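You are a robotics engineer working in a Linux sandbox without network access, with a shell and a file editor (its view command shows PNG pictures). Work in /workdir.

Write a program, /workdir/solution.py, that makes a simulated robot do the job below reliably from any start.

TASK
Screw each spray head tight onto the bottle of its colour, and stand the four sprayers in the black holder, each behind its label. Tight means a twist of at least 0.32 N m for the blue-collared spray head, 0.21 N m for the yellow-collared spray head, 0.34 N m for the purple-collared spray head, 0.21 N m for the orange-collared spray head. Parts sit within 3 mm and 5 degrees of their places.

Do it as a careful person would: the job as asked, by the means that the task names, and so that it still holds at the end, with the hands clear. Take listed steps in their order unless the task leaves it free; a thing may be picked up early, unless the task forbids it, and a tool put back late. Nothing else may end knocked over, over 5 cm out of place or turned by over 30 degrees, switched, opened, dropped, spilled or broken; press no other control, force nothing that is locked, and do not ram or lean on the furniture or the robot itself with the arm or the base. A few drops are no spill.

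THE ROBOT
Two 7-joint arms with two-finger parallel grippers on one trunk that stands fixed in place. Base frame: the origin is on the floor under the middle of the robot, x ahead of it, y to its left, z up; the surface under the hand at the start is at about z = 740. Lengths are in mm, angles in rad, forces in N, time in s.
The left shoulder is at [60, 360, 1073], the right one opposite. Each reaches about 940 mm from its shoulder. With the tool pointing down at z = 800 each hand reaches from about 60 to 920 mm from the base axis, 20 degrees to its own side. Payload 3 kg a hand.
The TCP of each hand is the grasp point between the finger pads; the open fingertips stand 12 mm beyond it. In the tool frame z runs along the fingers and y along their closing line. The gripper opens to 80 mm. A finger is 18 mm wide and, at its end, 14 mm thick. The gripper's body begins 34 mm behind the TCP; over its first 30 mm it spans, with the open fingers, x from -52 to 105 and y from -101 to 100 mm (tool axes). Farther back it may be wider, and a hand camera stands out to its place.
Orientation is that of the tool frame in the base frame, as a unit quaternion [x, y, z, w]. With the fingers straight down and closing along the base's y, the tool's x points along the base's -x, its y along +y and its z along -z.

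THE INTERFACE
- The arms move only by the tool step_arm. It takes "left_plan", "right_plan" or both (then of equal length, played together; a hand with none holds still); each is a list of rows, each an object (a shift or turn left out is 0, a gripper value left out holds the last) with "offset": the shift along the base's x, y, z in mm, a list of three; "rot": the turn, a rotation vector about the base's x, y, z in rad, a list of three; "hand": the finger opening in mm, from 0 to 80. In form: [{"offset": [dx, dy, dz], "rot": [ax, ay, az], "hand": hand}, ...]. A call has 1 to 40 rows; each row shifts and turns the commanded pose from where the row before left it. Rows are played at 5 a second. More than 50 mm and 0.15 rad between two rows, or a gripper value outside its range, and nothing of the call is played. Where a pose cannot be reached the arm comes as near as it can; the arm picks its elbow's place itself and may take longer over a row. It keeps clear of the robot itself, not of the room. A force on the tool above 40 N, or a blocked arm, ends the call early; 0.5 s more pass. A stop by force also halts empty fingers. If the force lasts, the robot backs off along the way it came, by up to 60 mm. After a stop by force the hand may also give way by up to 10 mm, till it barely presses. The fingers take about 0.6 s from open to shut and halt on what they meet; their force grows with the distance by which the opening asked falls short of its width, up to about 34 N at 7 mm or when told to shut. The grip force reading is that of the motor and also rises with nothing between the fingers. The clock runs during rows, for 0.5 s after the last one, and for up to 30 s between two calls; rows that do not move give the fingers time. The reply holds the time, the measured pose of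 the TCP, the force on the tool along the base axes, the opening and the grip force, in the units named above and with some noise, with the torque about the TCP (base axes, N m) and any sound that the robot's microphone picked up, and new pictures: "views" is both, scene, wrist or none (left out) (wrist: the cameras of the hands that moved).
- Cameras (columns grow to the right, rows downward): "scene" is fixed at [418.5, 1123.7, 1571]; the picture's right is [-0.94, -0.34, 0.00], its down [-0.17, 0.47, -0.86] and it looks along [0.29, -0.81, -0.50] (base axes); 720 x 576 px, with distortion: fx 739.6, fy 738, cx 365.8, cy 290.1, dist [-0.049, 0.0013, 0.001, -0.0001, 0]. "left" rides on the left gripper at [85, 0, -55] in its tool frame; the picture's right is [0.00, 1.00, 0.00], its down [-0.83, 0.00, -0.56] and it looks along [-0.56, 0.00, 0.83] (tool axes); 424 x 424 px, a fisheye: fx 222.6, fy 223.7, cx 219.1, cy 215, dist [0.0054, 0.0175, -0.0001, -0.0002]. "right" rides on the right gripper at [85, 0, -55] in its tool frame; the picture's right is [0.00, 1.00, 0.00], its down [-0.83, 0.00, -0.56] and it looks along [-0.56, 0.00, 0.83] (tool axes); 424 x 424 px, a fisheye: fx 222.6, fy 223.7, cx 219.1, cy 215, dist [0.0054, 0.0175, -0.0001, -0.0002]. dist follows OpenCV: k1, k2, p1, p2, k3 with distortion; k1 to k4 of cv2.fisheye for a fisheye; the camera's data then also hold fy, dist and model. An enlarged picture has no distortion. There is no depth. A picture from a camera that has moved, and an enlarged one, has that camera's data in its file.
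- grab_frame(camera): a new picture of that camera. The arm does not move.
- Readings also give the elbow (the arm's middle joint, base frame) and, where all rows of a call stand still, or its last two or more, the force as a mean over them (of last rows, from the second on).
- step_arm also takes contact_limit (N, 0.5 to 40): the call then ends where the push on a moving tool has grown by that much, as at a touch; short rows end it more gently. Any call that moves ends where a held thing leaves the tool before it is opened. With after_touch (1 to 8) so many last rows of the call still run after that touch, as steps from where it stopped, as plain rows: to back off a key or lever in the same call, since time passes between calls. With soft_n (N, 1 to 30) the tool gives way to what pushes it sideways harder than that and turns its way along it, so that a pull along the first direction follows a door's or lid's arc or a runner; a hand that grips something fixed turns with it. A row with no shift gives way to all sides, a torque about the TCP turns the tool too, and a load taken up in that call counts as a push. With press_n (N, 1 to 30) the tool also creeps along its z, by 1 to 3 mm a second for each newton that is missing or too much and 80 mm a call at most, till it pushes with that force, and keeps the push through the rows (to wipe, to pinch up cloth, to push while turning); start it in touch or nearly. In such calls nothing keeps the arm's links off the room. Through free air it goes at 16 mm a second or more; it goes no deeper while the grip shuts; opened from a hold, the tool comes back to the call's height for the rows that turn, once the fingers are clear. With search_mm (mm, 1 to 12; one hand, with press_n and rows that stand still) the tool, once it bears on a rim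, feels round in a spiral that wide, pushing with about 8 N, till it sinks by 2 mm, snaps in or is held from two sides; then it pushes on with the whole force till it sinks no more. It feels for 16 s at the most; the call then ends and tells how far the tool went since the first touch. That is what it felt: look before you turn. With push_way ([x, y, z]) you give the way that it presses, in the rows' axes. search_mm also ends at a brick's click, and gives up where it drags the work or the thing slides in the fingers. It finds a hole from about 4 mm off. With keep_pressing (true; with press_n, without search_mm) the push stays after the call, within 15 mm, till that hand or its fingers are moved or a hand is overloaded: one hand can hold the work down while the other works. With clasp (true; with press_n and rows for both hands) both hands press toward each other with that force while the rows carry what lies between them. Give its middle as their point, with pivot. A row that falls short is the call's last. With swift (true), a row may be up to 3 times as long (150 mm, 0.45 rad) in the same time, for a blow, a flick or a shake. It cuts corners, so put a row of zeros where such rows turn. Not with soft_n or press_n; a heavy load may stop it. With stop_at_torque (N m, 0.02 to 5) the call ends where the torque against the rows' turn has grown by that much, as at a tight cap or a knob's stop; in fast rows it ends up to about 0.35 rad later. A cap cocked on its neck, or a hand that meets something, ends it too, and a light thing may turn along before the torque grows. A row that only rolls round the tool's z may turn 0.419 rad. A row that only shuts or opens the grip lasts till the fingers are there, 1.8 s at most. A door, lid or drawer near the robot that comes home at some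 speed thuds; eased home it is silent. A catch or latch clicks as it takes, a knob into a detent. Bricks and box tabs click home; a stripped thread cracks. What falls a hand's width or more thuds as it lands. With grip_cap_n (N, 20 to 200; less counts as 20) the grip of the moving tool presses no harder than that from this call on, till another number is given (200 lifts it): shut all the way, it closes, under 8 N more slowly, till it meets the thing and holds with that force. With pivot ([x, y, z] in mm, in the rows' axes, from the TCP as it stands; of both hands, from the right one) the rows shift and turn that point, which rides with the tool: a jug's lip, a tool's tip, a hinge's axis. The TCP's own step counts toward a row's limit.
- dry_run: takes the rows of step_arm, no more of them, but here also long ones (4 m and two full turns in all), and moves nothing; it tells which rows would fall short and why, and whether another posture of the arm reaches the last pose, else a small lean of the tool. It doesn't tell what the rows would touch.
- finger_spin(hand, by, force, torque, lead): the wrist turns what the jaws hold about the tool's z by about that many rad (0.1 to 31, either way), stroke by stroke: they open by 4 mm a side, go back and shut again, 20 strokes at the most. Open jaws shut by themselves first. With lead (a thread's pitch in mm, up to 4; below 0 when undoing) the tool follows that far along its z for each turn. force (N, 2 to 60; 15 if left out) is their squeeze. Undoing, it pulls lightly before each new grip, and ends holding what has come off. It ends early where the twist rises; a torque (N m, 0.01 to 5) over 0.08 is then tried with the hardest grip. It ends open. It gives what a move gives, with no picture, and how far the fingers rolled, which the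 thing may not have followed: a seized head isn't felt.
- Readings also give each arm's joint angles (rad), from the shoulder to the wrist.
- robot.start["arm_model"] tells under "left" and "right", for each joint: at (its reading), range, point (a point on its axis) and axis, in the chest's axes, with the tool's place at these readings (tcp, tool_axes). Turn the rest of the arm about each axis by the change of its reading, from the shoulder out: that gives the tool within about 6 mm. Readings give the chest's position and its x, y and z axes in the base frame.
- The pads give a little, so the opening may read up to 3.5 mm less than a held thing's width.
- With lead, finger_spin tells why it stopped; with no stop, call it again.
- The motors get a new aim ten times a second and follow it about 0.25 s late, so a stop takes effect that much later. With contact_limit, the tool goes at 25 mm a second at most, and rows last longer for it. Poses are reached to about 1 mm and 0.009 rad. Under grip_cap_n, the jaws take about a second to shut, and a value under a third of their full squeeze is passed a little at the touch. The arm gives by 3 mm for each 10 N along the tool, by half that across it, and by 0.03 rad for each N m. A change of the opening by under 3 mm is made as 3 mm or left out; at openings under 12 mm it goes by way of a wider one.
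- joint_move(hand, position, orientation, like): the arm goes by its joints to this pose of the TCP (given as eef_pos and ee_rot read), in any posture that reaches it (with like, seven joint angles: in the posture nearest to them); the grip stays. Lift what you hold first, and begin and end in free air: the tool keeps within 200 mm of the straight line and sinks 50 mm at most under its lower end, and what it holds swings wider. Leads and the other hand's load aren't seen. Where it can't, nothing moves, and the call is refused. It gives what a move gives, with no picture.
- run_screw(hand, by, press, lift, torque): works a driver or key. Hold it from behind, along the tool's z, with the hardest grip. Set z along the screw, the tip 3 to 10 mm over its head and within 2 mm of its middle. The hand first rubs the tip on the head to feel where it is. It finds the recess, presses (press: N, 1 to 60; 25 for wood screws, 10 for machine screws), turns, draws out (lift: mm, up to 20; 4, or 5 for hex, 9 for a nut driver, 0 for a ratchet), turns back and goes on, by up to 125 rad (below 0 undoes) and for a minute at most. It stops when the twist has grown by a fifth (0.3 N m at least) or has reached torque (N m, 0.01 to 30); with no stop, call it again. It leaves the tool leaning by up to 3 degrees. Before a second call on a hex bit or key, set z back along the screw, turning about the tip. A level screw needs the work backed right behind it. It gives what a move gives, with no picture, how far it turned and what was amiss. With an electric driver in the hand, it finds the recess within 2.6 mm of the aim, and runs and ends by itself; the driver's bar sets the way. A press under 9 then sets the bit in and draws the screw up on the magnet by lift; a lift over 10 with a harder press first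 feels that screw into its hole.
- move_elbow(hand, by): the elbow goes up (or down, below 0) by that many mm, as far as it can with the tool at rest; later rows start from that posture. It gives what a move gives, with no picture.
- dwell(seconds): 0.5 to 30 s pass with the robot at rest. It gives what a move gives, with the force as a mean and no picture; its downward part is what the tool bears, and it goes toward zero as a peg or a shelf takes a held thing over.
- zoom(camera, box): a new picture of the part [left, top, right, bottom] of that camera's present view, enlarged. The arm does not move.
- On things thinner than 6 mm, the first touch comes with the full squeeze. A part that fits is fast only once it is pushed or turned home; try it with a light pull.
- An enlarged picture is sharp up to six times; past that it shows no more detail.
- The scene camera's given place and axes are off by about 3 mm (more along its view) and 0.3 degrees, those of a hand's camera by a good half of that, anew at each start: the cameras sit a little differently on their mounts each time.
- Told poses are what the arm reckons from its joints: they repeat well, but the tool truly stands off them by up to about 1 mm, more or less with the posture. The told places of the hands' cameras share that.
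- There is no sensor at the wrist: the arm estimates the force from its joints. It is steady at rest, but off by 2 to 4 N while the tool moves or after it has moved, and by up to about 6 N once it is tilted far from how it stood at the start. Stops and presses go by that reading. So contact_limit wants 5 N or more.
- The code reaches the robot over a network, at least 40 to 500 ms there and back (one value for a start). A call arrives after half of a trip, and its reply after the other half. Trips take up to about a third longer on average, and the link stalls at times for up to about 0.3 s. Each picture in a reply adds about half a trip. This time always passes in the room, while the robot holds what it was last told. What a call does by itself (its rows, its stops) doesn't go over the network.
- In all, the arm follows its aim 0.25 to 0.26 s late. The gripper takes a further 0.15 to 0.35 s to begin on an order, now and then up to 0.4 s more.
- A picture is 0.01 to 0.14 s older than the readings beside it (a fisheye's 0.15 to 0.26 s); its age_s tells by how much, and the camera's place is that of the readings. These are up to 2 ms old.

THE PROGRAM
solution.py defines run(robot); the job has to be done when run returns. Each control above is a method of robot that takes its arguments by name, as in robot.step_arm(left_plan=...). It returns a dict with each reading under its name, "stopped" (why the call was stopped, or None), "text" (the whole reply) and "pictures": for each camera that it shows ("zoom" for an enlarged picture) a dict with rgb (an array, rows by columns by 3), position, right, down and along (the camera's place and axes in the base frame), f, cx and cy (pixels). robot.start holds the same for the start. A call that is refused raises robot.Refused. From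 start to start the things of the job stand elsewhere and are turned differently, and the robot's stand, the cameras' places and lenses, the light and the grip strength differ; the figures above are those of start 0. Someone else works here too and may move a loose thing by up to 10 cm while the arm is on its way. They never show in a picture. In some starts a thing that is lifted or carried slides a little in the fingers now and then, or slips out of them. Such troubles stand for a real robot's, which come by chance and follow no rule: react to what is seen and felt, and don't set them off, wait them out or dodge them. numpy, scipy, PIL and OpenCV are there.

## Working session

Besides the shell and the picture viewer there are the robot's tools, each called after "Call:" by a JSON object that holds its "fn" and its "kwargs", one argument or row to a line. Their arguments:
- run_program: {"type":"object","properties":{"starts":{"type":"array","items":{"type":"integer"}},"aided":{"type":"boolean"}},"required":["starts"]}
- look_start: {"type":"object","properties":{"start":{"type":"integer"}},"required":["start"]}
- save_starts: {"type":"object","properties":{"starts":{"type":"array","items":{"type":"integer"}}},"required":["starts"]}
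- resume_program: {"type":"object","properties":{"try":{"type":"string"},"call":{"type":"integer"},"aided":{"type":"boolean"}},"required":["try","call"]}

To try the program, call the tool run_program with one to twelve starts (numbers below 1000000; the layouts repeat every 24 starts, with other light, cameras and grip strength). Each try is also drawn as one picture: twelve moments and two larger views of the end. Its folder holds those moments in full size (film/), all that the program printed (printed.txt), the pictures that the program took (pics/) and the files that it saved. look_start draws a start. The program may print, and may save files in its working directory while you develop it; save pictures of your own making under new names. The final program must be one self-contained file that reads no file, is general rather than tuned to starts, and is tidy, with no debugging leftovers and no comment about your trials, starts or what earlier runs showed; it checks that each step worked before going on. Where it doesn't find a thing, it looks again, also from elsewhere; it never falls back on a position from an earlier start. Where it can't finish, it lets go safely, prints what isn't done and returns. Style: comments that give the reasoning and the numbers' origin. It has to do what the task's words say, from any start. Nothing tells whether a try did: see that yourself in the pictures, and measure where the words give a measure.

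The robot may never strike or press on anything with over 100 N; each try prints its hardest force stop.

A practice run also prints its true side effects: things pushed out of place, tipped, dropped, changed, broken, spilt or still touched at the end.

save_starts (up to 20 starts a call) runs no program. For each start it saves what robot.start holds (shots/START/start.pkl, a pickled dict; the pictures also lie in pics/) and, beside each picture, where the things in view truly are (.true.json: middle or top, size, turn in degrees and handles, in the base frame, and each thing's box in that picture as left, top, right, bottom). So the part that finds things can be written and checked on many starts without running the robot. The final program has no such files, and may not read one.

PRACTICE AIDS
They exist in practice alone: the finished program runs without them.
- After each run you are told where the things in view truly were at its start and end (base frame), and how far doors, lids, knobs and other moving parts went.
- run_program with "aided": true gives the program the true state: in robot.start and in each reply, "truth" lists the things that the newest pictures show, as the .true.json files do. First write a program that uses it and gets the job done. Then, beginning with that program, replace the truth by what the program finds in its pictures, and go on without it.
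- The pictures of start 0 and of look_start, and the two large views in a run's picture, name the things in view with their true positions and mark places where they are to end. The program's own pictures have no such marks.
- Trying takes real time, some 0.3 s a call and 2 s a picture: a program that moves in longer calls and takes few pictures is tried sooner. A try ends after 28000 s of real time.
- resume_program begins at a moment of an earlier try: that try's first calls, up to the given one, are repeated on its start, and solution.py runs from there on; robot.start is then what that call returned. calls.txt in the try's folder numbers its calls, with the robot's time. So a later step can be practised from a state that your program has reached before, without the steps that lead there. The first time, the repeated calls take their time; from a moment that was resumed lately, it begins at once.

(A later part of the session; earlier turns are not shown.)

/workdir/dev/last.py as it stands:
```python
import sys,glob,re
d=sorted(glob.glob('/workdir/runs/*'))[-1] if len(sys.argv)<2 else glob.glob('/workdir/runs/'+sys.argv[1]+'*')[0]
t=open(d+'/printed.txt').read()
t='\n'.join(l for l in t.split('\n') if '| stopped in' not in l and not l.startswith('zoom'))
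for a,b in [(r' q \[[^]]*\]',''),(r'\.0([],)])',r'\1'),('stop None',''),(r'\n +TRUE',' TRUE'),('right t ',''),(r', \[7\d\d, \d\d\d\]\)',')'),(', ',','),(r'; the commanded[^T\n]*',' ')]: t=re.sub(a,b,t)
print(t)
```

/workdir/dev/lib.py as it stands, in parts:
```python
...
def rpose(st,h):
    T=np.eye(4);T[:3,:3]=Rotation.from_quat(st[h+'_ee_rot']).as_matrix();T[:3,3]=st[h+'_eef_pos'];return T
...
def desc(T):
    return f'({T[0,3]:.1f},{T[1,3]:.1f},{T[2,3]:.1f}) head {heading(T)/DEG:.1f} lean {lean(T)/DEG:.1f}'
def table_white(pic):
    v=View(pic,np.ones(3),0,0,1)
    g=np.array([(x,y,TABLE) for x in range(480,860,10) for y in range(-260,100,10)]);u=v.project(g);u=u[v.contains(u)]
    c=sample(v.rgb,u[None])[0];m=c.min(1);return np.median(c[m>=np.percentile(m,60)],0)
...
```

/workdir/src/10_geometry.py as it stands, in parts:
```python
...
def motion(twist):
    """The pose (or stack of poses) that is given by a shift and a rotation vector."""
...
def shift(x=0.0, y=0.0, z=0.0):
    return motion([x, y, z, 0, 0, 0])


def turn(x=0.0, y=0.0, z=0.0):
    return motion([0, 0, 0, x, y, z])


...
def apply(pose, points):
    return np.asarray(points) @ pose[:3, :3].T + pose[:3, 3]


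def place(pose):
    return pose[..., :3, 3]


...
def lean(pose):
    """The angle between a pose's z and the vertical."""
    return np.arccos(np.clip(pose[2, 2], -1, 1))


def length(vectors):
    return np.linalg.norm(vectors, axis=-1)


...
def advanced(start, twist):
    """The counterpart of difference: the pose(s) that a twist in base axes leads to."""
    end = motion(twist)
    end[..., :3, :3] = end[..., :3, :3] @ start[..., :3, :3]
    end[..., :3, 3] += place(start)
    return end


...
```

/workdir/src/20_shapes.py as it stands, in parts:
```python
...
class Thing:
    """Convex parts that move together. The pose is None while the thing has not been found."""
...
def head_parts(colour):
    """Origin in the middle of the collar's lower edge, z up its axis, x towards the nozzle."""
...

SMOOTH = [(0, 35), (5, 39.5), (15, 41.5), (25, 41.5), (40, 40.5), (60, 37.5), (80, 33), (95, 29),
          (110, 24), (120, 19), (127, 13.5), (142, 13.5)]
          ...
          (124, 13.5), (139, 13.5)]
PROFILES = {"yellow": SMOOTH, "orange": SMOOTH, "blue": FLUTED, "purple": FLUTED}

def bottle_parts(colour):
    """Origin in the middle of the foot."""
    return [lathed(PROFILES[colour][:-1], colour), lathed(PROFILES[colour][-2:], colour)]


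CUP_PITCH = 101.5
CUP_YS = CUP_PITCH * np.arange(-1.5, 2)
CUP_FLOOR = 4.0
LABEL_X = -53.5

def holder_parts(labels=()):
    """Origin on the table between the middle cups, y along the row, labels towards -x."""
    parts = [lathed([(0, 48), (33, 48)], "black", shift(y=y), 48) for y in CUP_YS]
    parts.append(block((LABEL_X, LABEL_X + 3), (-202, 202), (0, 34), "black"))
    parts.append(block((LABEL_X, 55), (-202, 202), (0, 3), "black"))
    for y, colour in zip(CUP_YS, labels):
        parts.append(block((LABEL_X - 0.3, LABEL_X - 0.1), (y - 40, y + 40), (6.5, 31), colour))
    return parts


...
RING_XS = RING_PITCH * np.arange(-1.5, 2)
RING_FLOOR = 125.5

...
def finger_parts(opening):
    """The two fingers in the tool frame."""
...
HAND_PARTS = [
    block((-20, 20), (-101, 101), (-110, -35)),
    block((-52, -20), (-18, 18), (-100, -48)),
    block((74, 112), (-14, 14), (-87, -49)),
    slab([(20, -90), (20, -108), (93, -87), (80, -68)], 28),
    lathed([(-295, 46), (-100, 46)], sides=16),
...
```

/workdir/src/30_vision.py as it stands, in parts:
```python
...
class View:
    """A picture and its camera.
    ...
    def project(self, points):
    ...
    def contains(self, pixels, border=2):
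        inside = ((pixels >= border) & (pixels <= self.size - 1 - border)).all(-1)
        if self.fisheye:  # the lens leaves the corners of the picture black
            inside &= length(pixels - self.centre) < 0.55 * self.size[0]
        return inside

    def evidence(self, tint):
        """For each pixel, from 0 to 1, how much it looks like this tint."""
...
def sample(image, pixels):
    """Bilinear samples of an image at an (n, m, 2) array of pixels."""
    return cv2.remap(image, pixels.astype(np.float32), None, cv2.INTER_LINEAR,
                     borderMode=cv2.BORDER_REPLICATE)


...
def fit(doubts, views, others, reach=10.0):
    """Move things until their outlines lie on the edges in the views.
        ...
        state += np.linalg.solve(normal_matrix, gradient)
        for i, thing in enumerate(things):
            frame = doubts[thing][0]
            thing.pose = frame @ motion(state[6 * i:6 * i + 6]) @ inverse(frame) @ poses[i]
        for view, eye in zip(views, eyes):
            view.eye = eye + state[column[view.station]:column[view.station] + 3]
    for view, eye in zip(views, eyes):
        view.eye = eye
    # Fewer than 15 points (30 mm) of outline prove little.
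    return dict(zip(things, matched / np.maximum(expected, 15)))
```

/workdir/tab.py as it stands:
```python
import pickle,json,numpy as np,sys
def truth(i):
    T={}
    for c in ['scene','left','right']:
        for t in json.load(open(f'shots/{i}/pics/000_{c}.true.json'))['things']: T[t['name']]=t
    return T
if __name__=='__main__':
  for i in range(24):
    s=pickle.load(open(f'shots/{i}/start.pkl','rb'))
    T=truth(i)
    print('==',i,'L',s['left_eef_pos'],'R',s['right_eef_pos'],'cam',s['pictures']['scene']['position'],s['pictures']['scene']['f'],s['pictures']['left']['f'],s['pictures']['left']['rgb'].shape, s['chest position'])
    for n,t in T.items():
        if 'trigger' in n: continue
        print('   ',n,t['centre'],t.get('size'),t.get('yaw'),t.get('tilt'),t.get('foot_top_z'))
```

View /tmp/a.png

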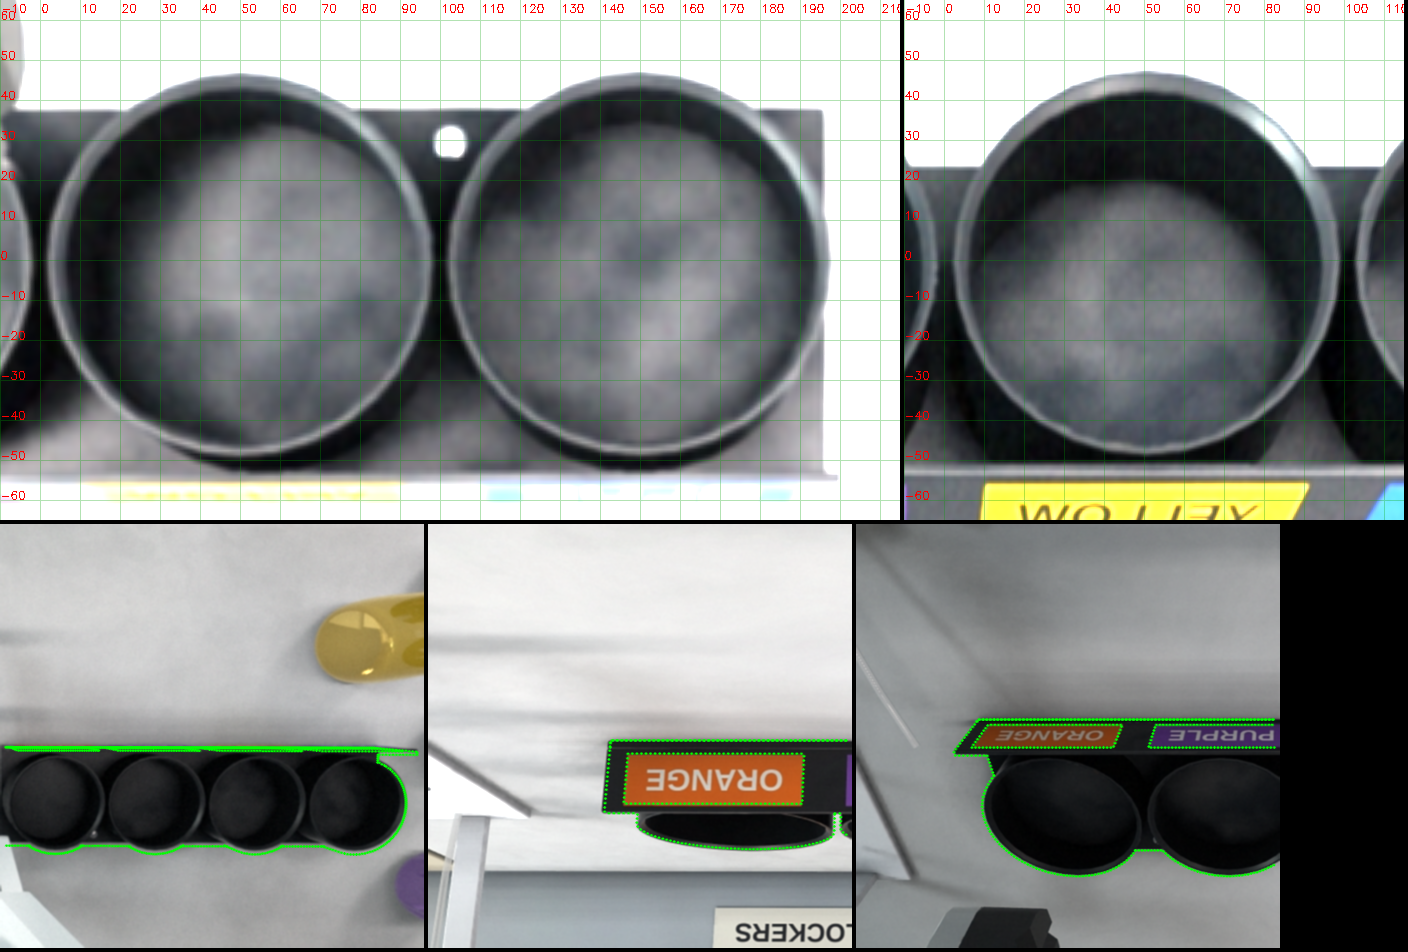

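```bash
cd /workdir && python3 - <<'EOF'
s=open('src/20_shapes.py').read()
a=s.index('SMOOTH =');b=s.index('PROFILES =')
s=s[:a]+'''SMOOTH = [(0, 32), (2, 37), (6, 40), (15, 41), (25, 40.8), (40, 39.6), (60, 36.7), (80, 32.5),
          (95, 28.6), (110, 23.7), (120, 18.6), (126.4, 13.3), (142.5, 13.3)]
FLUTED = [(0, 28), (3, 33), (8, 36.2), (20, 38.9), (40, 39.4), (60, 38), (80, 33.9), (100, 27.1),
          (115, 19.1), (123.8, 13.3), (139.5, 13.3)]
'''+s[b:]
s=s.replace('CUP_PITCH = 101.5','CUP_PITCH = 100.0').replace('LABEL_X = -53.5','LABEL_X = -55.3').replace('(33, 48)]','(28.5, 48)]').replace('(-202, 202)','(-200, 200)').replace('(0, 34), "black"','(0, 33.5), "black"').replace('(LABEL_X, 55)','(LABEL_X, 50)').replace('(6.5, 31)','(6.5, 30)').replace('CUP_FLOOR = 4.0','CUP_FLOOR = 3.0').replace('RING_FLOOR = 125.5','RING_FLOOR = 126.0')
open('src/20_shapes.py','w').write(s)
s=open('src/30_vision.py').read()
s=s.replace('''    # Fewer than 15 points (30 mm) of outline prove little.
    return dict(zip(things, matched / np.maximum(expected, 15)))
''','''    # The 5 keeps a few stray points from passing as a perfect match.
    return dict(zip(things, matched / (expected + 5)))


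def unexplained(view, tint, known):
    """The pixels of a tint that none of the known things accounts for."""
    mask = (view.evidence(tint) > 0.5).astype(np.uint8)
    for thing in known:
        for part in thing.parts:
            corners = apply(thing.pose, part.corners)
            if part.tint == tint and view.contains(view.project(corners)).any():
                hull = cv2.convexHull(np.clip(view.project(corners), -3000, 3000).astype(np.int32))
                rim = (3 + view.doubt) * view.focal[0] / length(corners[0] - view.eye)
                cv2.fillConvexPoly(mask, hull, 0)
                cv2.polylines(mask, [hull], True, 0, int(2 * rim) + 2)
    return mask


def search(thing, rests, views, known, low, high):
    """Likely poses of a thing with its origin between low and high (x, y), the best first.

    rests are its ways of standing or lying, as poses over the base's origin. Each point of the
    room is rated by how near it comes to the thing's tint in all views; random poses then climb
    towards the places where all of the thing's tinted bulk is rated well.
    """
    tinted = [part for part in thing.parts if part.tint]
    bulk = np.vstack([0.75 * part.corners[RANDOM.integers(len(part.corners), size=50 // len(tinted))]
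                      + 0.25 * part.corners.mean(0) for part in tinted])
    origin = np.r_[low - 90, TABLE]
    extent = np.r_[high + 90, TABLE + 200] - origin
    step = (extent.prod() / 4e5) ** (1 / 3)
    shape = (extent / step).astype(int) + 1
    grid = origin + step * np.indices(shape).reshape(3, -1).T
    cap = 15.0  # mm; a view in which the thing is hidden must not outvote the others
    rating = np.zeros(len(grid))
    for view in views:
        away = cv2.distanceTransform(1 - unexplained(view, tinted[0].tint, known), cv2.DIST_L2, 3)
        pixels = view.project(grid)
        column, row = np.clip(pixels + 0.5, 0, view.size - 1).astype(int).T
        miss = np.minimum(away[row, column], 1e3) * length(grid - view.eye) / view.focal[0]
        miss = np.clip(miss - view.doubt / 2, 0, cap)
        rating += np.where(view.contains(pixels), miss, 0.7 * cap) / len(views)

    def cost(poses):
        points = poses[:, :3, :3] @ bulk.T + place(poses)[..., None]
        cells = np.round((np.swapaxes(points, 0, 1) - origin[:, None, None]) / step).astype(int)
        return rating[np.ravel_multi_index(cells, shape, mode="clip")].mean(1)

    results = []
    for rest in rests:
        poses = motion(RANDOM.uniform([*low, 0, 0, 0, -np.pi], [*high, 0, 0, 0, np.pi], (20000, 6)))
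        poses = poses @ rest
        poses = poses[np.argsort(cost(poses))[:80]]
        for size in np.geomspace(1, 0.1, 10):
            nudges = RANDOM.normal(size=(len(poses), 25, 6)) * [10, 10, 3, 0.06, 0.06, 0.3] * size
            nudges[:, 0] = 0
            trials = advanced(poses[:, None], nudges)
            costs = cost(trials.reshape(-1, 4, 4)).reshape(len(poses), -1)
            poses = trials[np.arange(len(poses)), costs.argmin(1)]
        results += zip(costs.min(1), poses)
    distinct = []
    for value, pose in sorted(results, key=lambda result: result[0]):
        if value < 0.75 * cap and all(length(apply(pose, bulk) - apply(other, bulk)).mean() > 20
                                      for other in distinct):
            distinct.append(pose)
    return distinct


def search_holder(views):
    """The pose at which a black bar of the holder's size stands out most from the table."""
    step, best = 5, (-1, None)
    cells = np.stack(np.meshgrid(np.arange(-400, 400, step), np.arange(-800, 800, step), [15],
                                 indexing="ij"), -1)[:, :, 0]
    for angle in np.arange(-24, 25, 4) * DEG:
        frame = shift(680, 0, TABLE) @ turn(z=angle)  # the middle of what the arms reach
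        dark, seen = np.zeros((2,) + cells.shape[:2])
        for view in views:
            pixels = view.project(apply(frame, cells.reshape(-1, 3))).reshape(*cells.shape[:2], 2)
            dark += view.contains(pixels) * sample(view.evidence("black"), pixels)
            seen += view.contains(pixels)
        dark = (dark + 0.1) / (seen + 0.2)
        inner, outer = (cv2.boxFilter(dark, -1, size, normalize=False) for size in ((81, 21), (93, 33)))
        contrast = inner / (81 * 21) - (outer - inner) / (93 * 33 - 81 * 21)
        x, y, _ = cells.reshape(-1, 3)[contrast.argmax()]
        best = max(best, (contrast.max(), frame @ shift(x, y)), key=lambda result: result[0])
    return best[1]


def read_labels(holder_pose, views):
    """The colours of the four labels, or None where they do not show clearly."""
    seen = np.zeros((len(CUP_YS), len(COLOURS)))
    for (i, middle), view in itertools.product(enumerate(CUP_YS), views):
        patch = [(LABEL_X, middle + y, z) for y in range(-36, 37, 4) for z in range(10, 27, 4)]
        pixels = view.project(apply(holder_pose, patch))[None]
        seen[i] += [(sample(view.evidence(colour), pixels) * view.contains(pixels)).mean()
                    for colour in COLOURS]
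    ranked = sorted((seen[range(len(CUP_YS)), order].sum(), order)
                    for order in itertools.permutations(range(len(COLOURS))))
    return [COLOURS[i] for i in ranked[-1][1]] if ranked[-1][0] > ranked[-2][0] + 0.3 else None
''')
open('src/30_vision.py','w').write(s)
EOF
cat > /tmp/t7.py <<'EOF'
exec(open('/workdir/dev/lib.py').read())
from tab import truth
ST=[30,30,.3,1e-3,1e-3,.1]
HR=[shift(z=TABLE+RING_FLOOR)]+[shift(z=TABLE+18.5)@turn(x=s*100*DEG) for s in(-1,1)]
BR=[shift(z=TABLE),shift(z=TABLE+42)@turn(x=98*DEG)]
out={}
for i in range(24):
    s=pickle.load(open(f'shots/{i}/start.pkl','rb'));T=truth(i);t0=time.time()
    V=[View(p,table_white(p),c,c,8 if c=='scene' else 2) for c,p in s['pictures'].items()]
    hands=[Thing(h,finger_parts(80)+HAND_PARTS,rpose(s,h)) for h in HANDS]
    hol=Thing('h',holder_parts(),search_holder(V));q=fit({hol:(hol.pose,ST)},V,hands,20)[hol]
    lab=read_labels(hol.pose,V);o=f'{i} {desc(hol.pose)[:-9]} {q:.2f} {lab and "".join(c[0] for c in lab)}';hol.parts=holder_parts(lab or ())
    known=[hol];c0=place(hol.pose)[:2];lo,hi=c0+[-310,-420],c0+[190,380]
    for c in COLOURS:
        b=Thing(c,bottle_parts(c));b.pose=search(b,BR,V,known,lo,hi)[0];ln=lean(b.pose)/DEG;b.pose=shift(*place(b.pose)[:2],TABLE)
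        q=fit({b:(b.pose,ST)},V,hands+known,20)[b];known.append(b)
        o+=f' |{length(place(b.pose)[:2]-T[c+" bottle"]["centre"][:2]):.0f} {q:.2f}'+('L' if ln>45 else '')
    for c in COLOURS:
        h=Thing(c,head_parts(c));r=search(h,HR,V,known,lo,hi);t=T.get(c+'-collared spray head')
        o+=' '+str([int(length(apply(p,[17,0,-26.5])-t['centre'])) for p in r[:2]] if t else '?')
    print(o,f'{time.time()-t0:.0f}s',flush=True)
EOF
python3 /tmp/t7.py
```

```text
0 (767.8,60.4,740.0) head 0.1 0.48 opyb |6 0.97 |119 0.03L |7 0.97 |4 0.96 [2, 64] [7, 382] [2, 68] [3, 62] 3s
1 (713.4,-238.6,739.9) head 0.0 0.54 opyb |2 0.83 |77 0.11L |9 0.93 |102 0.00L [420, 79] [394, 435] [9, 60] [269, 273] 3s
2 (665.8,-189.5,739.9) head 0.4 0.49 opyb |5 0.94 |4 0.97 |5 0.99 |4 0.96 [6, 47] [10, 18] [7, 89] [10, 19] 3s
3 (771.7,10.2,739.9) head -0.2 0.39 opyb |120 0.01L |2 0.96 |4 0.96 |3 0.90 [574, 558] [12, 26] [9, 25] [294, 311] 3s
4 (768.0,10.9,740.0) head 0.2 0.48 opyb |2 0.98 |3 0.85 |3 0.93 |48 0.08L [8, 39] [15, 15] [10, 408] [4, 39] 3s
5 (765.7,10.4,740.0) head -0.0 0.63 opyb |5 0.93 |3 0.95 |5 0.94 |4 0.99 [14, 39] [523, 519] [15, 408] [16, 46] 3s
6 (666.9,-186.8,739.9) head -0.1 0.53 opyb |1 0.93 |2 0.93 |2 0.95 |2 0.95 [8, 37] [533, 518] [7, 67] [6, 72] 3s
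7 (769.6,-39.5,740.0) head 0.1 0.50 opyb |1 0.91 |1 0.94 |3 0.97 |1 0.91 [14, 57] [560, 2] [8, 72] [316, 5] 3s
8 (770.5,109.9,739.9) head 0.1 0.58 opyb |4 0.95 |3 0.98 |3 0.98 |4 0.98 [4, 457] [8, 65] [6, 66] [8, 64] 3s
9 (767.4,61.2,740.0) head -0.1 0.50 opyb |22 0.18L |2 0.77 |5 0.94 |3 0.93 [7, 48] [10, 61] [6, 403] [6, 43] 3s
10 (769.5,11.6,739.9) head -0.1 0.53 opyb |86 0.01L |1 0.97 |3 0.98 |2 0.94 [11, 492] [1, 87] [4, 60] [2, 61] 3s
11 (768.8,12.6,739.9) head -0.1 0.44 opyb |2 0.96 |1 0.92 |4 0.92 |62 0.23L [24, 20] [12, 85] [11, 52] [511, 507] 3s
12 (666.6,-287.4,740.0) head 0.2 0.52 opyb |2 0.97 |1 0.98 |1 0.97 |2 0.98 [471, 36] [9, 15] [12, 59] [24, 12] 3s
13 (774.9,11.9,740.0) head -0.0 0.40 opyb |125 0.01L |41 0.19L |2 0.93 |2 0.98 [4, 70] [414, 444] [11, 16] [9, 61] 3s
14 (765.6,11.9,739.9) head 0.1 0.47 opyb |5 0.57L |3 0.88 |5 0.92 |4 0.98 [4, 50] [510, 7] [9, 46] [313, 7] 3s
15 (766.3,12.4,739.9) head -0.1 0.49 opyb |1 0.97 |2 0.97 |4 0.97 |3 0.93 [490, 500] [10, 67] [6, 57] [12, 61] 3s
16 (769.8,11.1,740.0) head 0.1 0.59 opyb |6 0.95 |5 0.93 |6 0.96 |4 0.88 [6, 32] [10, 60] [427, 414] [7, 52] 3s
17 (769.8,63.1,739.9) head -0.0 0.62 opyb |29 0.27L |2 0.95 |1 0.95 |88 0.12L [4, 31] [5, 54] [4, 59] [623, 599] 3s
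18 (767.5,9.4,739.9) head -0.1 0.49 opyb |6 0.96 |40 0.30L |6 0.92L |4 0.95 [8, 35] [414, 398] [5, 19] [7, 66] 3s
19 (768.3,8.5,739.8) head 0.1 0.53 opyb |6 0.92 |3 0.91 |6 0.97 |4 0.98 [14, 19] [7, 66] [8, 405] [12, 20] 3s
20 (773.0,11.0,739.9) head -0.0 0.57 opyb |2 0.96 |2 0.94 |3 0.92 |1 0.86 [4, 39] [3, 63] [18, 27] [297, 7] 3s
21 (768.5,10.2,739.9) head 0.0 0.52 opyb |4 0.97 |3 0.91 |4 0.98 |3 0.96 [2, 53] [9, 562] [6, 59] [2, 51] 3s
22 (774.7,111.7,739.9) head -0.1 0.55 opyb |0 0.97 |78 0.05L |3 0.99 |1 0.96 [508, 482] [536, 11] [6, 67] [9, 306] 3s
23 (768.6,111.3,739.9) head -0.0 0.58 opyb |87 0.03L |2 0.97 |2 0.92 |91 0.01L [10, 28] [3, 67] [11, 32] [10, 625] 3s
```

```bash
cd /workdir && python3 - <<'EOF'
s=open('src/30_vision.py').read()
s=s.replace('''"""Likely poses of a thing with its origin between low and high (x, y), the best first.''','''"""Likely poses of a thing between the corners low and high (x, y), the best first.''')
s=s.replace('''    bulk = np.vstack([0.75 * part.corners[RANDOM.integers(len(part.corners), size=50 // len(tinted))]
                      + 0.25 * part.corners.mean(0) for part in tinted])
    origin = np.r_[low - 90, TABLE]
    extent = np.r_[high + 90, TABLE + 200] - origin
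''','''    bulk = np.vstack([0.9 * RANDOM.choice(part.corners, 60 // len(tinted))
                      + 0.1 * part.corners.mean(0) for part in tinted])
    origin = np.r_[low, TABLE - 10]
    extent = np.r_[high, TABLE + 210] - origin
''')
s=s.replace('''
    def cost(poses):''','''    rating = np.pad(rating.reshape(shape)[1:-1, 1:-1, 1:-1], 1, constant_values=cap).ravel()

    def cost(poses):''')
open('src/30_vision.py','w').write(s)
s=open('/tmp/t7.py').read()
s=s.replace('[190,380]','[205,420]').replace('[-310,-420]','[-340,-480]')
s=s.replace('''b.pose=search(b,BR,V,known,lo,hi)[0];ln=lean(b.pose)/DEG;b.pose=shift(*place(b.pose)[:2],TABLE)
        q=fit({b:(b.pose,ST)},V,hands+known,20)[b];known.append(b)''','''R=[]
        for p in search(b,BR,V,known,lo,hi)[:3]:
            b.pose=p;R.append((fit({b:(p,[20,20,20,.2,.2,.2])},V,hands+known,20)[b],b.pose))
        k=int(np.argmax([r[0] for r in R]));q,b.pose=R[k];ln=lean(b.pose)/DEG;known.append(b);o+='!'*k''')
open('/tmp/t7.py','w').write(s)
EOF
python3 /tmp/t7.py | cut -d' ' -f1,7-
```

```text
0 |3 0.96!! |3 0.97 |6 0.97! |2 0.97 [9, 24] [7, 74] [2, 70] [2, 63] 3s
1 |2 0.84! |3 0.90! |7 0.93!! |103 0.30L [79, 94] [12, 62] [12, 47] [11, 68] 3s
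2 |2 0.95!! |2 0.97 |0 0.99!! |3 0.96 [13, 34] [9, 13] [9, 79] [11, 28] 4s
3 |0 0.97!! |2 0.98 |1 0.97 |1 0.96 [7, 54] [5, 16] [3, 27] [4, 27] 3s
4 |1 0.99!! |2 0.86!! |2 0.93!! |2 0.97 [8, 44] [5, 10] [7, 44] [6, 41] 3s
5 |3 0.94 |3 0.95!! |6 0.94! |3 0.99 [6, 34] [10, 43] [7, 37] [14, 61] 4s
6 |3 0.97! |2 0.94 |0 0.95!! |1 0.94 [3, 37] [26, 11] [3, 30] [5, 38] 3s
7 |3 0.90!! |0 0.95 |3 0.97! |3 0.91 [9, 52] [3, 69] [4, 34] [5, 67] 4s
8 |3 0.96! |2 0.98! |2 0.98 |2 0.98 [7, 82] [7, 71] [1, 56] [3, 49] 4s
9 |3 0.75! |2 0.77! |4 0.95! |3 0.93 [6, 40] [8, 68] [2, 47] [7, 48] 3s
10 |1 0.99! |1 0.97 |2 0.98!! |1 0.95 [1, 17] [1, 77] [8, 22] [3, 31] 4s
11 |2 0.96 |1 0.92! |3 0.92 |1 0.96 [15, 35] [12, 87] [1, 27] [7, 54] 3s
12 |3 0.97! |1 0.99! |3 0.98 |89 0.20L [47, 74] [6, 22] [18, 15] [7, 73] 3s
13 |103 0.21L!! |106 0.25L! |1 0.93 |3 0.98 [2, 53] [9, 64] [10, 19] [2, 63] 3s
14 |1 0.92! |1 0.89! |1 0.93!! |2 0.98 [8, 53] [7, 37] [2, 34] [5, 43] 4s
15 |4 0.96 |1 0.99!! |1 0.98! |3 0.95 [3, 54] [6, 72] [9, 56] [0, 37] 3s
16 |3 0.97 |4 0.98 |2 0.97 |4 0.92 [4, 17] [11, 61] [5, 69] [5, 34] 3s
17 |63 0.45L! |4 0.98 |4 0.95! |3 0.95 [6, 50] [5, 21] [28, 9] [3, 58] 3s
18 |6 0.97! |3 0.98! |86 0.39L |3 0.96 [7, 43] [5, 77] [8, 17] [10, 68] 3s
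19 |4 0.94!! |3 0.93!! |5 0.97 |3 0.96 [20, 11] [10, 60] [12, 14] [13, 10] 3s
20 |2 0.97! |2 0.98! |2 0.93!! |4 0.91 [3, 60] [5, 23] [4, 59] [5, 40] 3s
21 |2 0.97! |1 0.95 |3 0.99!! |1 0.97 [17, 27] [6, 86] [1, 52] [3, 60] 3s
22 |6 0.82!! |1 0.93! |1 0.99!! |3 0.98 [6, 58] [8, 75] [7, 42] [1, 61] 3s
23 |2 0.90!! |2 0.98! |4 0.96 |2 0.98 [14, 30] [5, 68] [7, 37] [5, 34] 3s
```

```bash
cd /workdir && cat dev/e5.py; python3 dev/last.py 009 | cut -c1-230 | head -24; python3 dev/last.py 010 | grep '^yaw' | cut -c1-170
```

```text
def run(robot):
    x=X(robot)
    R=Rz(-np.pi/2)@Ry(np.radians(-56))@DOWN
    P=np.array([500,-300,1150.])
    x.go('left',x.lookpose(P,R,600),R,still=2)
    for a,w in [(0,80),(-90,80),(90,20)]:
        x.go('right',[500,-300,1120],Rz(np.radians(a/2))@DOWN,hand=w)
        x.go('right',[500,-300,1120],Rz(np.radians(a))@DOWN,hand=w,still=3)
        x.zoom('left',P+[0,0,50],125,'hand')
        x.zoom('left',P+[0,0,-10],60,'fing')
        if a==0: x.zoom('left',[330,-300,1300],330,'arm')
    x.go('left',[400,400,1150],DOWN)
    R=Ry(np.radians(34))@DOWN
    x.go('right',[500,-300,1120],DOWN)
    for y in [-300,-160,-20]:
        P=[700,y,760]
        x.go('right',x.lookpose(P,R,380),R,still=3)
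        x.zoom('right',P,170,'top')
    x.go('right',[500,-300,1120],DOWN)
    P=[700,120,760]
    x.go('left',x.lookpose(P,R,380),R,still=3)
    x.zoom('left',P,170,'top');x.grab('left')
    R=Ry(np.radians(-40))@DOWN
    P=[700,120,760]
    x.go('left',x.lookpose(P,R,480)+[0,0,100],R,still=3)
    x.go('left',x.lookpose(P,R,480)+[0,-150,0],R,still=3)
    x.zoom('left',[660,-150,760],80,'front')
[0,0,20] 136.8 p [488.9,-19.6,940.3] F [0,-0.5,-0.4] T [0.24,0.1,-0.2] w 14.4 gf 34.0 
go 139.1 p [470.3,-269.5,940.1] F [-0.1,-1.4,-1.2] T [0.34,-0.03,0] w 14.4 gf 34.3 
go 140.4 p [470.4,-270.3,930.3] F [-1,-1.2,-0.9] T [0.32,-0.23,0.02] w 14.4 gf 34.2 
[0,0,-15] 143.5 p [470.8,-270.2,921.7] F [0,-1.1,0] T [0.26,-0.2,-0.12] w 14.4 gf 33.6 stop stopped in row 12 (right hand): the force on the tool changed by as much as was asked TRUE [([475,-273,812],29,3),([486,-284,844],135,3),-
Traceback (most recent call last):
  File "solution.py",line 95,in run
    x.note(robot.joint_move(hand='left',position=(P+[0,0,200]).tolist(),orientation=Rot.from_matrix(RL).as_quat().tolist(),like=[.7,.7,.1,1.5,1.9,.7,-2.5]));x.show('left','jm')
           ~~~~~~~~~~~~~~~~^^^^^^^^^^^^^^^^^^^^^^^^^^^^^^^^^^^^^^^^^^^^^^^^^^^^^^^^^^^^^^^^^^^^^^^^^^^^^^^^^^^^^^^^^^^^^^^^^^^^^^^^^^^^^^^^^^^^^^^^^^^^^^^^
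Refused: it found no way there; nothing moved

yaw 132.8 920.0 Tr 0.26 Tl -0.57 [-0.1,-0.3,-0.7] 14.4 58.9 [] TRUE [([479,-276,811],29,0),([490,-288,842],133,0),-0]
yaw 129.9 919.9 Tr 0.33 Tl -0.64 [0.6,0.1,-0.6] 14.4 58.9 [] TRUE [([479,-275,811],28,0),([490,-289,842],130,0),-0]
yaw 126.9 919.9 Tr 0.3 Tl -0.61 [0.6,0.3,-1.1] 14.4 58.9 [] TRUE [([479,-275,811],28,0),([489,-289,842],127,0),-0]
yaw 123.9 919.9 Tr 0.29 Tl -0.72 [0.3,0.2,-1.3] 14.4 58.8 [] TRUE [([479,-275,811],28,0),([488,-290,842],124,0),-0]
yaw 121.1 919.9 Tr 0.25 Tl -0.68 [0.5,0.3,-1.2] 14.4 58.8 [] TRUE [([479,-275,811],28,0),([487,-290,842],121,0),-0]
yaw 118.2 919.8 Tr 0.23 Tl -0.66 [0.7,-0.2,-1.2] 14.4 58.8 [] TRUE [([479,-275,811],28,0),([487,-290,842],118,0),-0]
yaw 115.4 920.1 Tr 0.5 Tl -0.86 [-1.3,1.7,-2.3] 14.4 58.3 [] TRUE [([478,-275,811],26,0),([486,-291,842],116,0),-0]
yaw 112.4 920.2 Tr 0.51 Tl -1.03 [-0.3,2,-1.4] 14.6 57.7 [] TRUE [([479,-275,811],23,0),([485,-290,842],113,0),-0]
yaw 109.8 920.1 Tr 0.59 Tl -1.25 [-0.4,0.5,-1.6] 15.0 57.7 [] TRUE [([478,-274,811],23,0),([485,-290,842],113,0),-0]
yaw 106.7 920.2 Tr 0.58 Tl -1.27 [-1.1,0.6,-1.2] 15.7 57.7 [] TRUE [([478,-274,811],22,0),([485,-290,842],113,0),-0]
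yaw 103.9 920.1 Tr 0.71 Tl -1.33 [-0.6,1.5,-1.4] 16.3 57.6 [] TRUE [([478,-274,811],22,0),([485,-290,842],112,0),-0]
yaw 100.5 920.1 Tr 0.46 Tl -0.84 [-3.9,3.7,-0.3] 16.3 56.9 [] TRUE [([478,-273,811],19,0),([484,-289,842],109,0),-0]
yaw 97.9 920.4 Tr 0.75 Tl -1.17 [-2.5,2.6,-0.2] 16.8 56.8 [] TRUE [([478,-273,811],18,1),([483,-290,842],108,1),-0]
yaw 94.8 920.4 Tr 0.47 Tl -1.06 [-2.5,5,-0.3] 17.0 56.6 [] TRUE [([478,-273,811],15,1),([483,-290,842],106,1),-0]
yaw 91.1 920.6 Tr 0.22 Tl -0.91 [-1.5,4.6,0.2] 17.0 52.9 [] TRUE [([479,-272,812],12,1),([482,-290,842],102,1),-0]
yaw 88.2 920.5 Tr 0.27 Tl -1.18 [-0.7,5.3,0.1] 17.0 52.4 [] TRUE [([479,-272,811],9,1),([481,-290,842],99,1),-0]
yaw 85.7 920.3 Tr 0.57 Tl -1.29 [-2.1,5.8,0.4] 17.0 52.2 [] TRUE [([479,-272,812],6,1),([481,-289,842],96,1),-0]
yaw 83.0 920.4 Tr 0.67 Tl -1.25 [-1.5,7.2,0.4] 17.0 54.6 [] TRUE [([478,-271,812],4,1),([479,-289,842],94,1),-0]
yaw 80.7 920.4 Tr 0.95 Tl -1.54 [-1.9,6.2,-0.6] 17.6 55.2 [] TRUE [([478,-271,812],3,1),([479,-288,842],94,1),-0]
yaw 77.7 920.4 Tr 1.03 Tl -1.65 [-2.1,4.6,-0.5] 18.6 55.3 [] TRUE [([478,-271,812],3,1),([479,-288,842],93,1),-0]
yaw 73.7 920.5 Tr 0.69 Tl -1.15 [-1.7,5.4,0.5] 19.4 52.0 [] TRUE [([478,-270,812],1,1),([479,-288,842],91,1),-0]
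yaw 70.3 920.7 Tr 0.57 Tl -1.09 [-2.4,7.2,-0.1] 19.3 52.1 [] TRUE [([478,-269,812],-3,2),([477,-287,842],87,2),-0]
yaw 68.5 920.7 Tr 1.18 Tl -1.8 [-2.3,5.1,1.8] 19.4 53.8 [] TRUE [([479,-268,812],-4,2),([477,-286,842],86,2),-0]
yaw 65.9 920.8 Tr 1.34 Tl -1.86 [-2.3,4.4,1.7] 20.3 53.9 [] TRUE [([479,-268,812],-5,2),([477,-286,842],85,2),-0]
yaw 62.9 920.8 Tr 1.57 Tl -2.0 [-1.9,5.1,0.4] 21.4 53.9 [] TRUE [([479,-268,812],-5,2),([477,-286,842],85,2),-0]
yaw 60.5 920.9 Tr 1.61 Tl -2.27 [-2.9,4.7,1] 22.3 53.9 [] TRUE [([479,-267,812],-6,2),([477,-285,842],85,2),-0]
yaw 57.7 920.9 Tr 1.81 Tl -2.52 [-2.5,4.3,1.2] 23.4 53.9 [] TRUE [([479,-267,812],-6,2),([477,-285,842],84,2),-0]
yaw 55.2 920.9 Tr 1.93 Tl -2.52 [-3.7,3.5,1.4] 24.5 53.8 [] TRUE [([479,-267,812],-6,2),([477,-284,842],84,2),-0]
yaw 52.3 920.9 Tr 2.06 Tl -2.75 [-4.8,3.1,1.6] 25.7 53.8 [] TRUE [([479,-266,812],-7,2),([476,-284,842],83,2),-0]
yaw 50.1 920.8 Tr 2.29 Tl -2.94 [-7.3,2.8,3] 26.6 53.8 [] TRUE [([479,-266,812],-8,2),([476,-283,842],83,2),-0]
```

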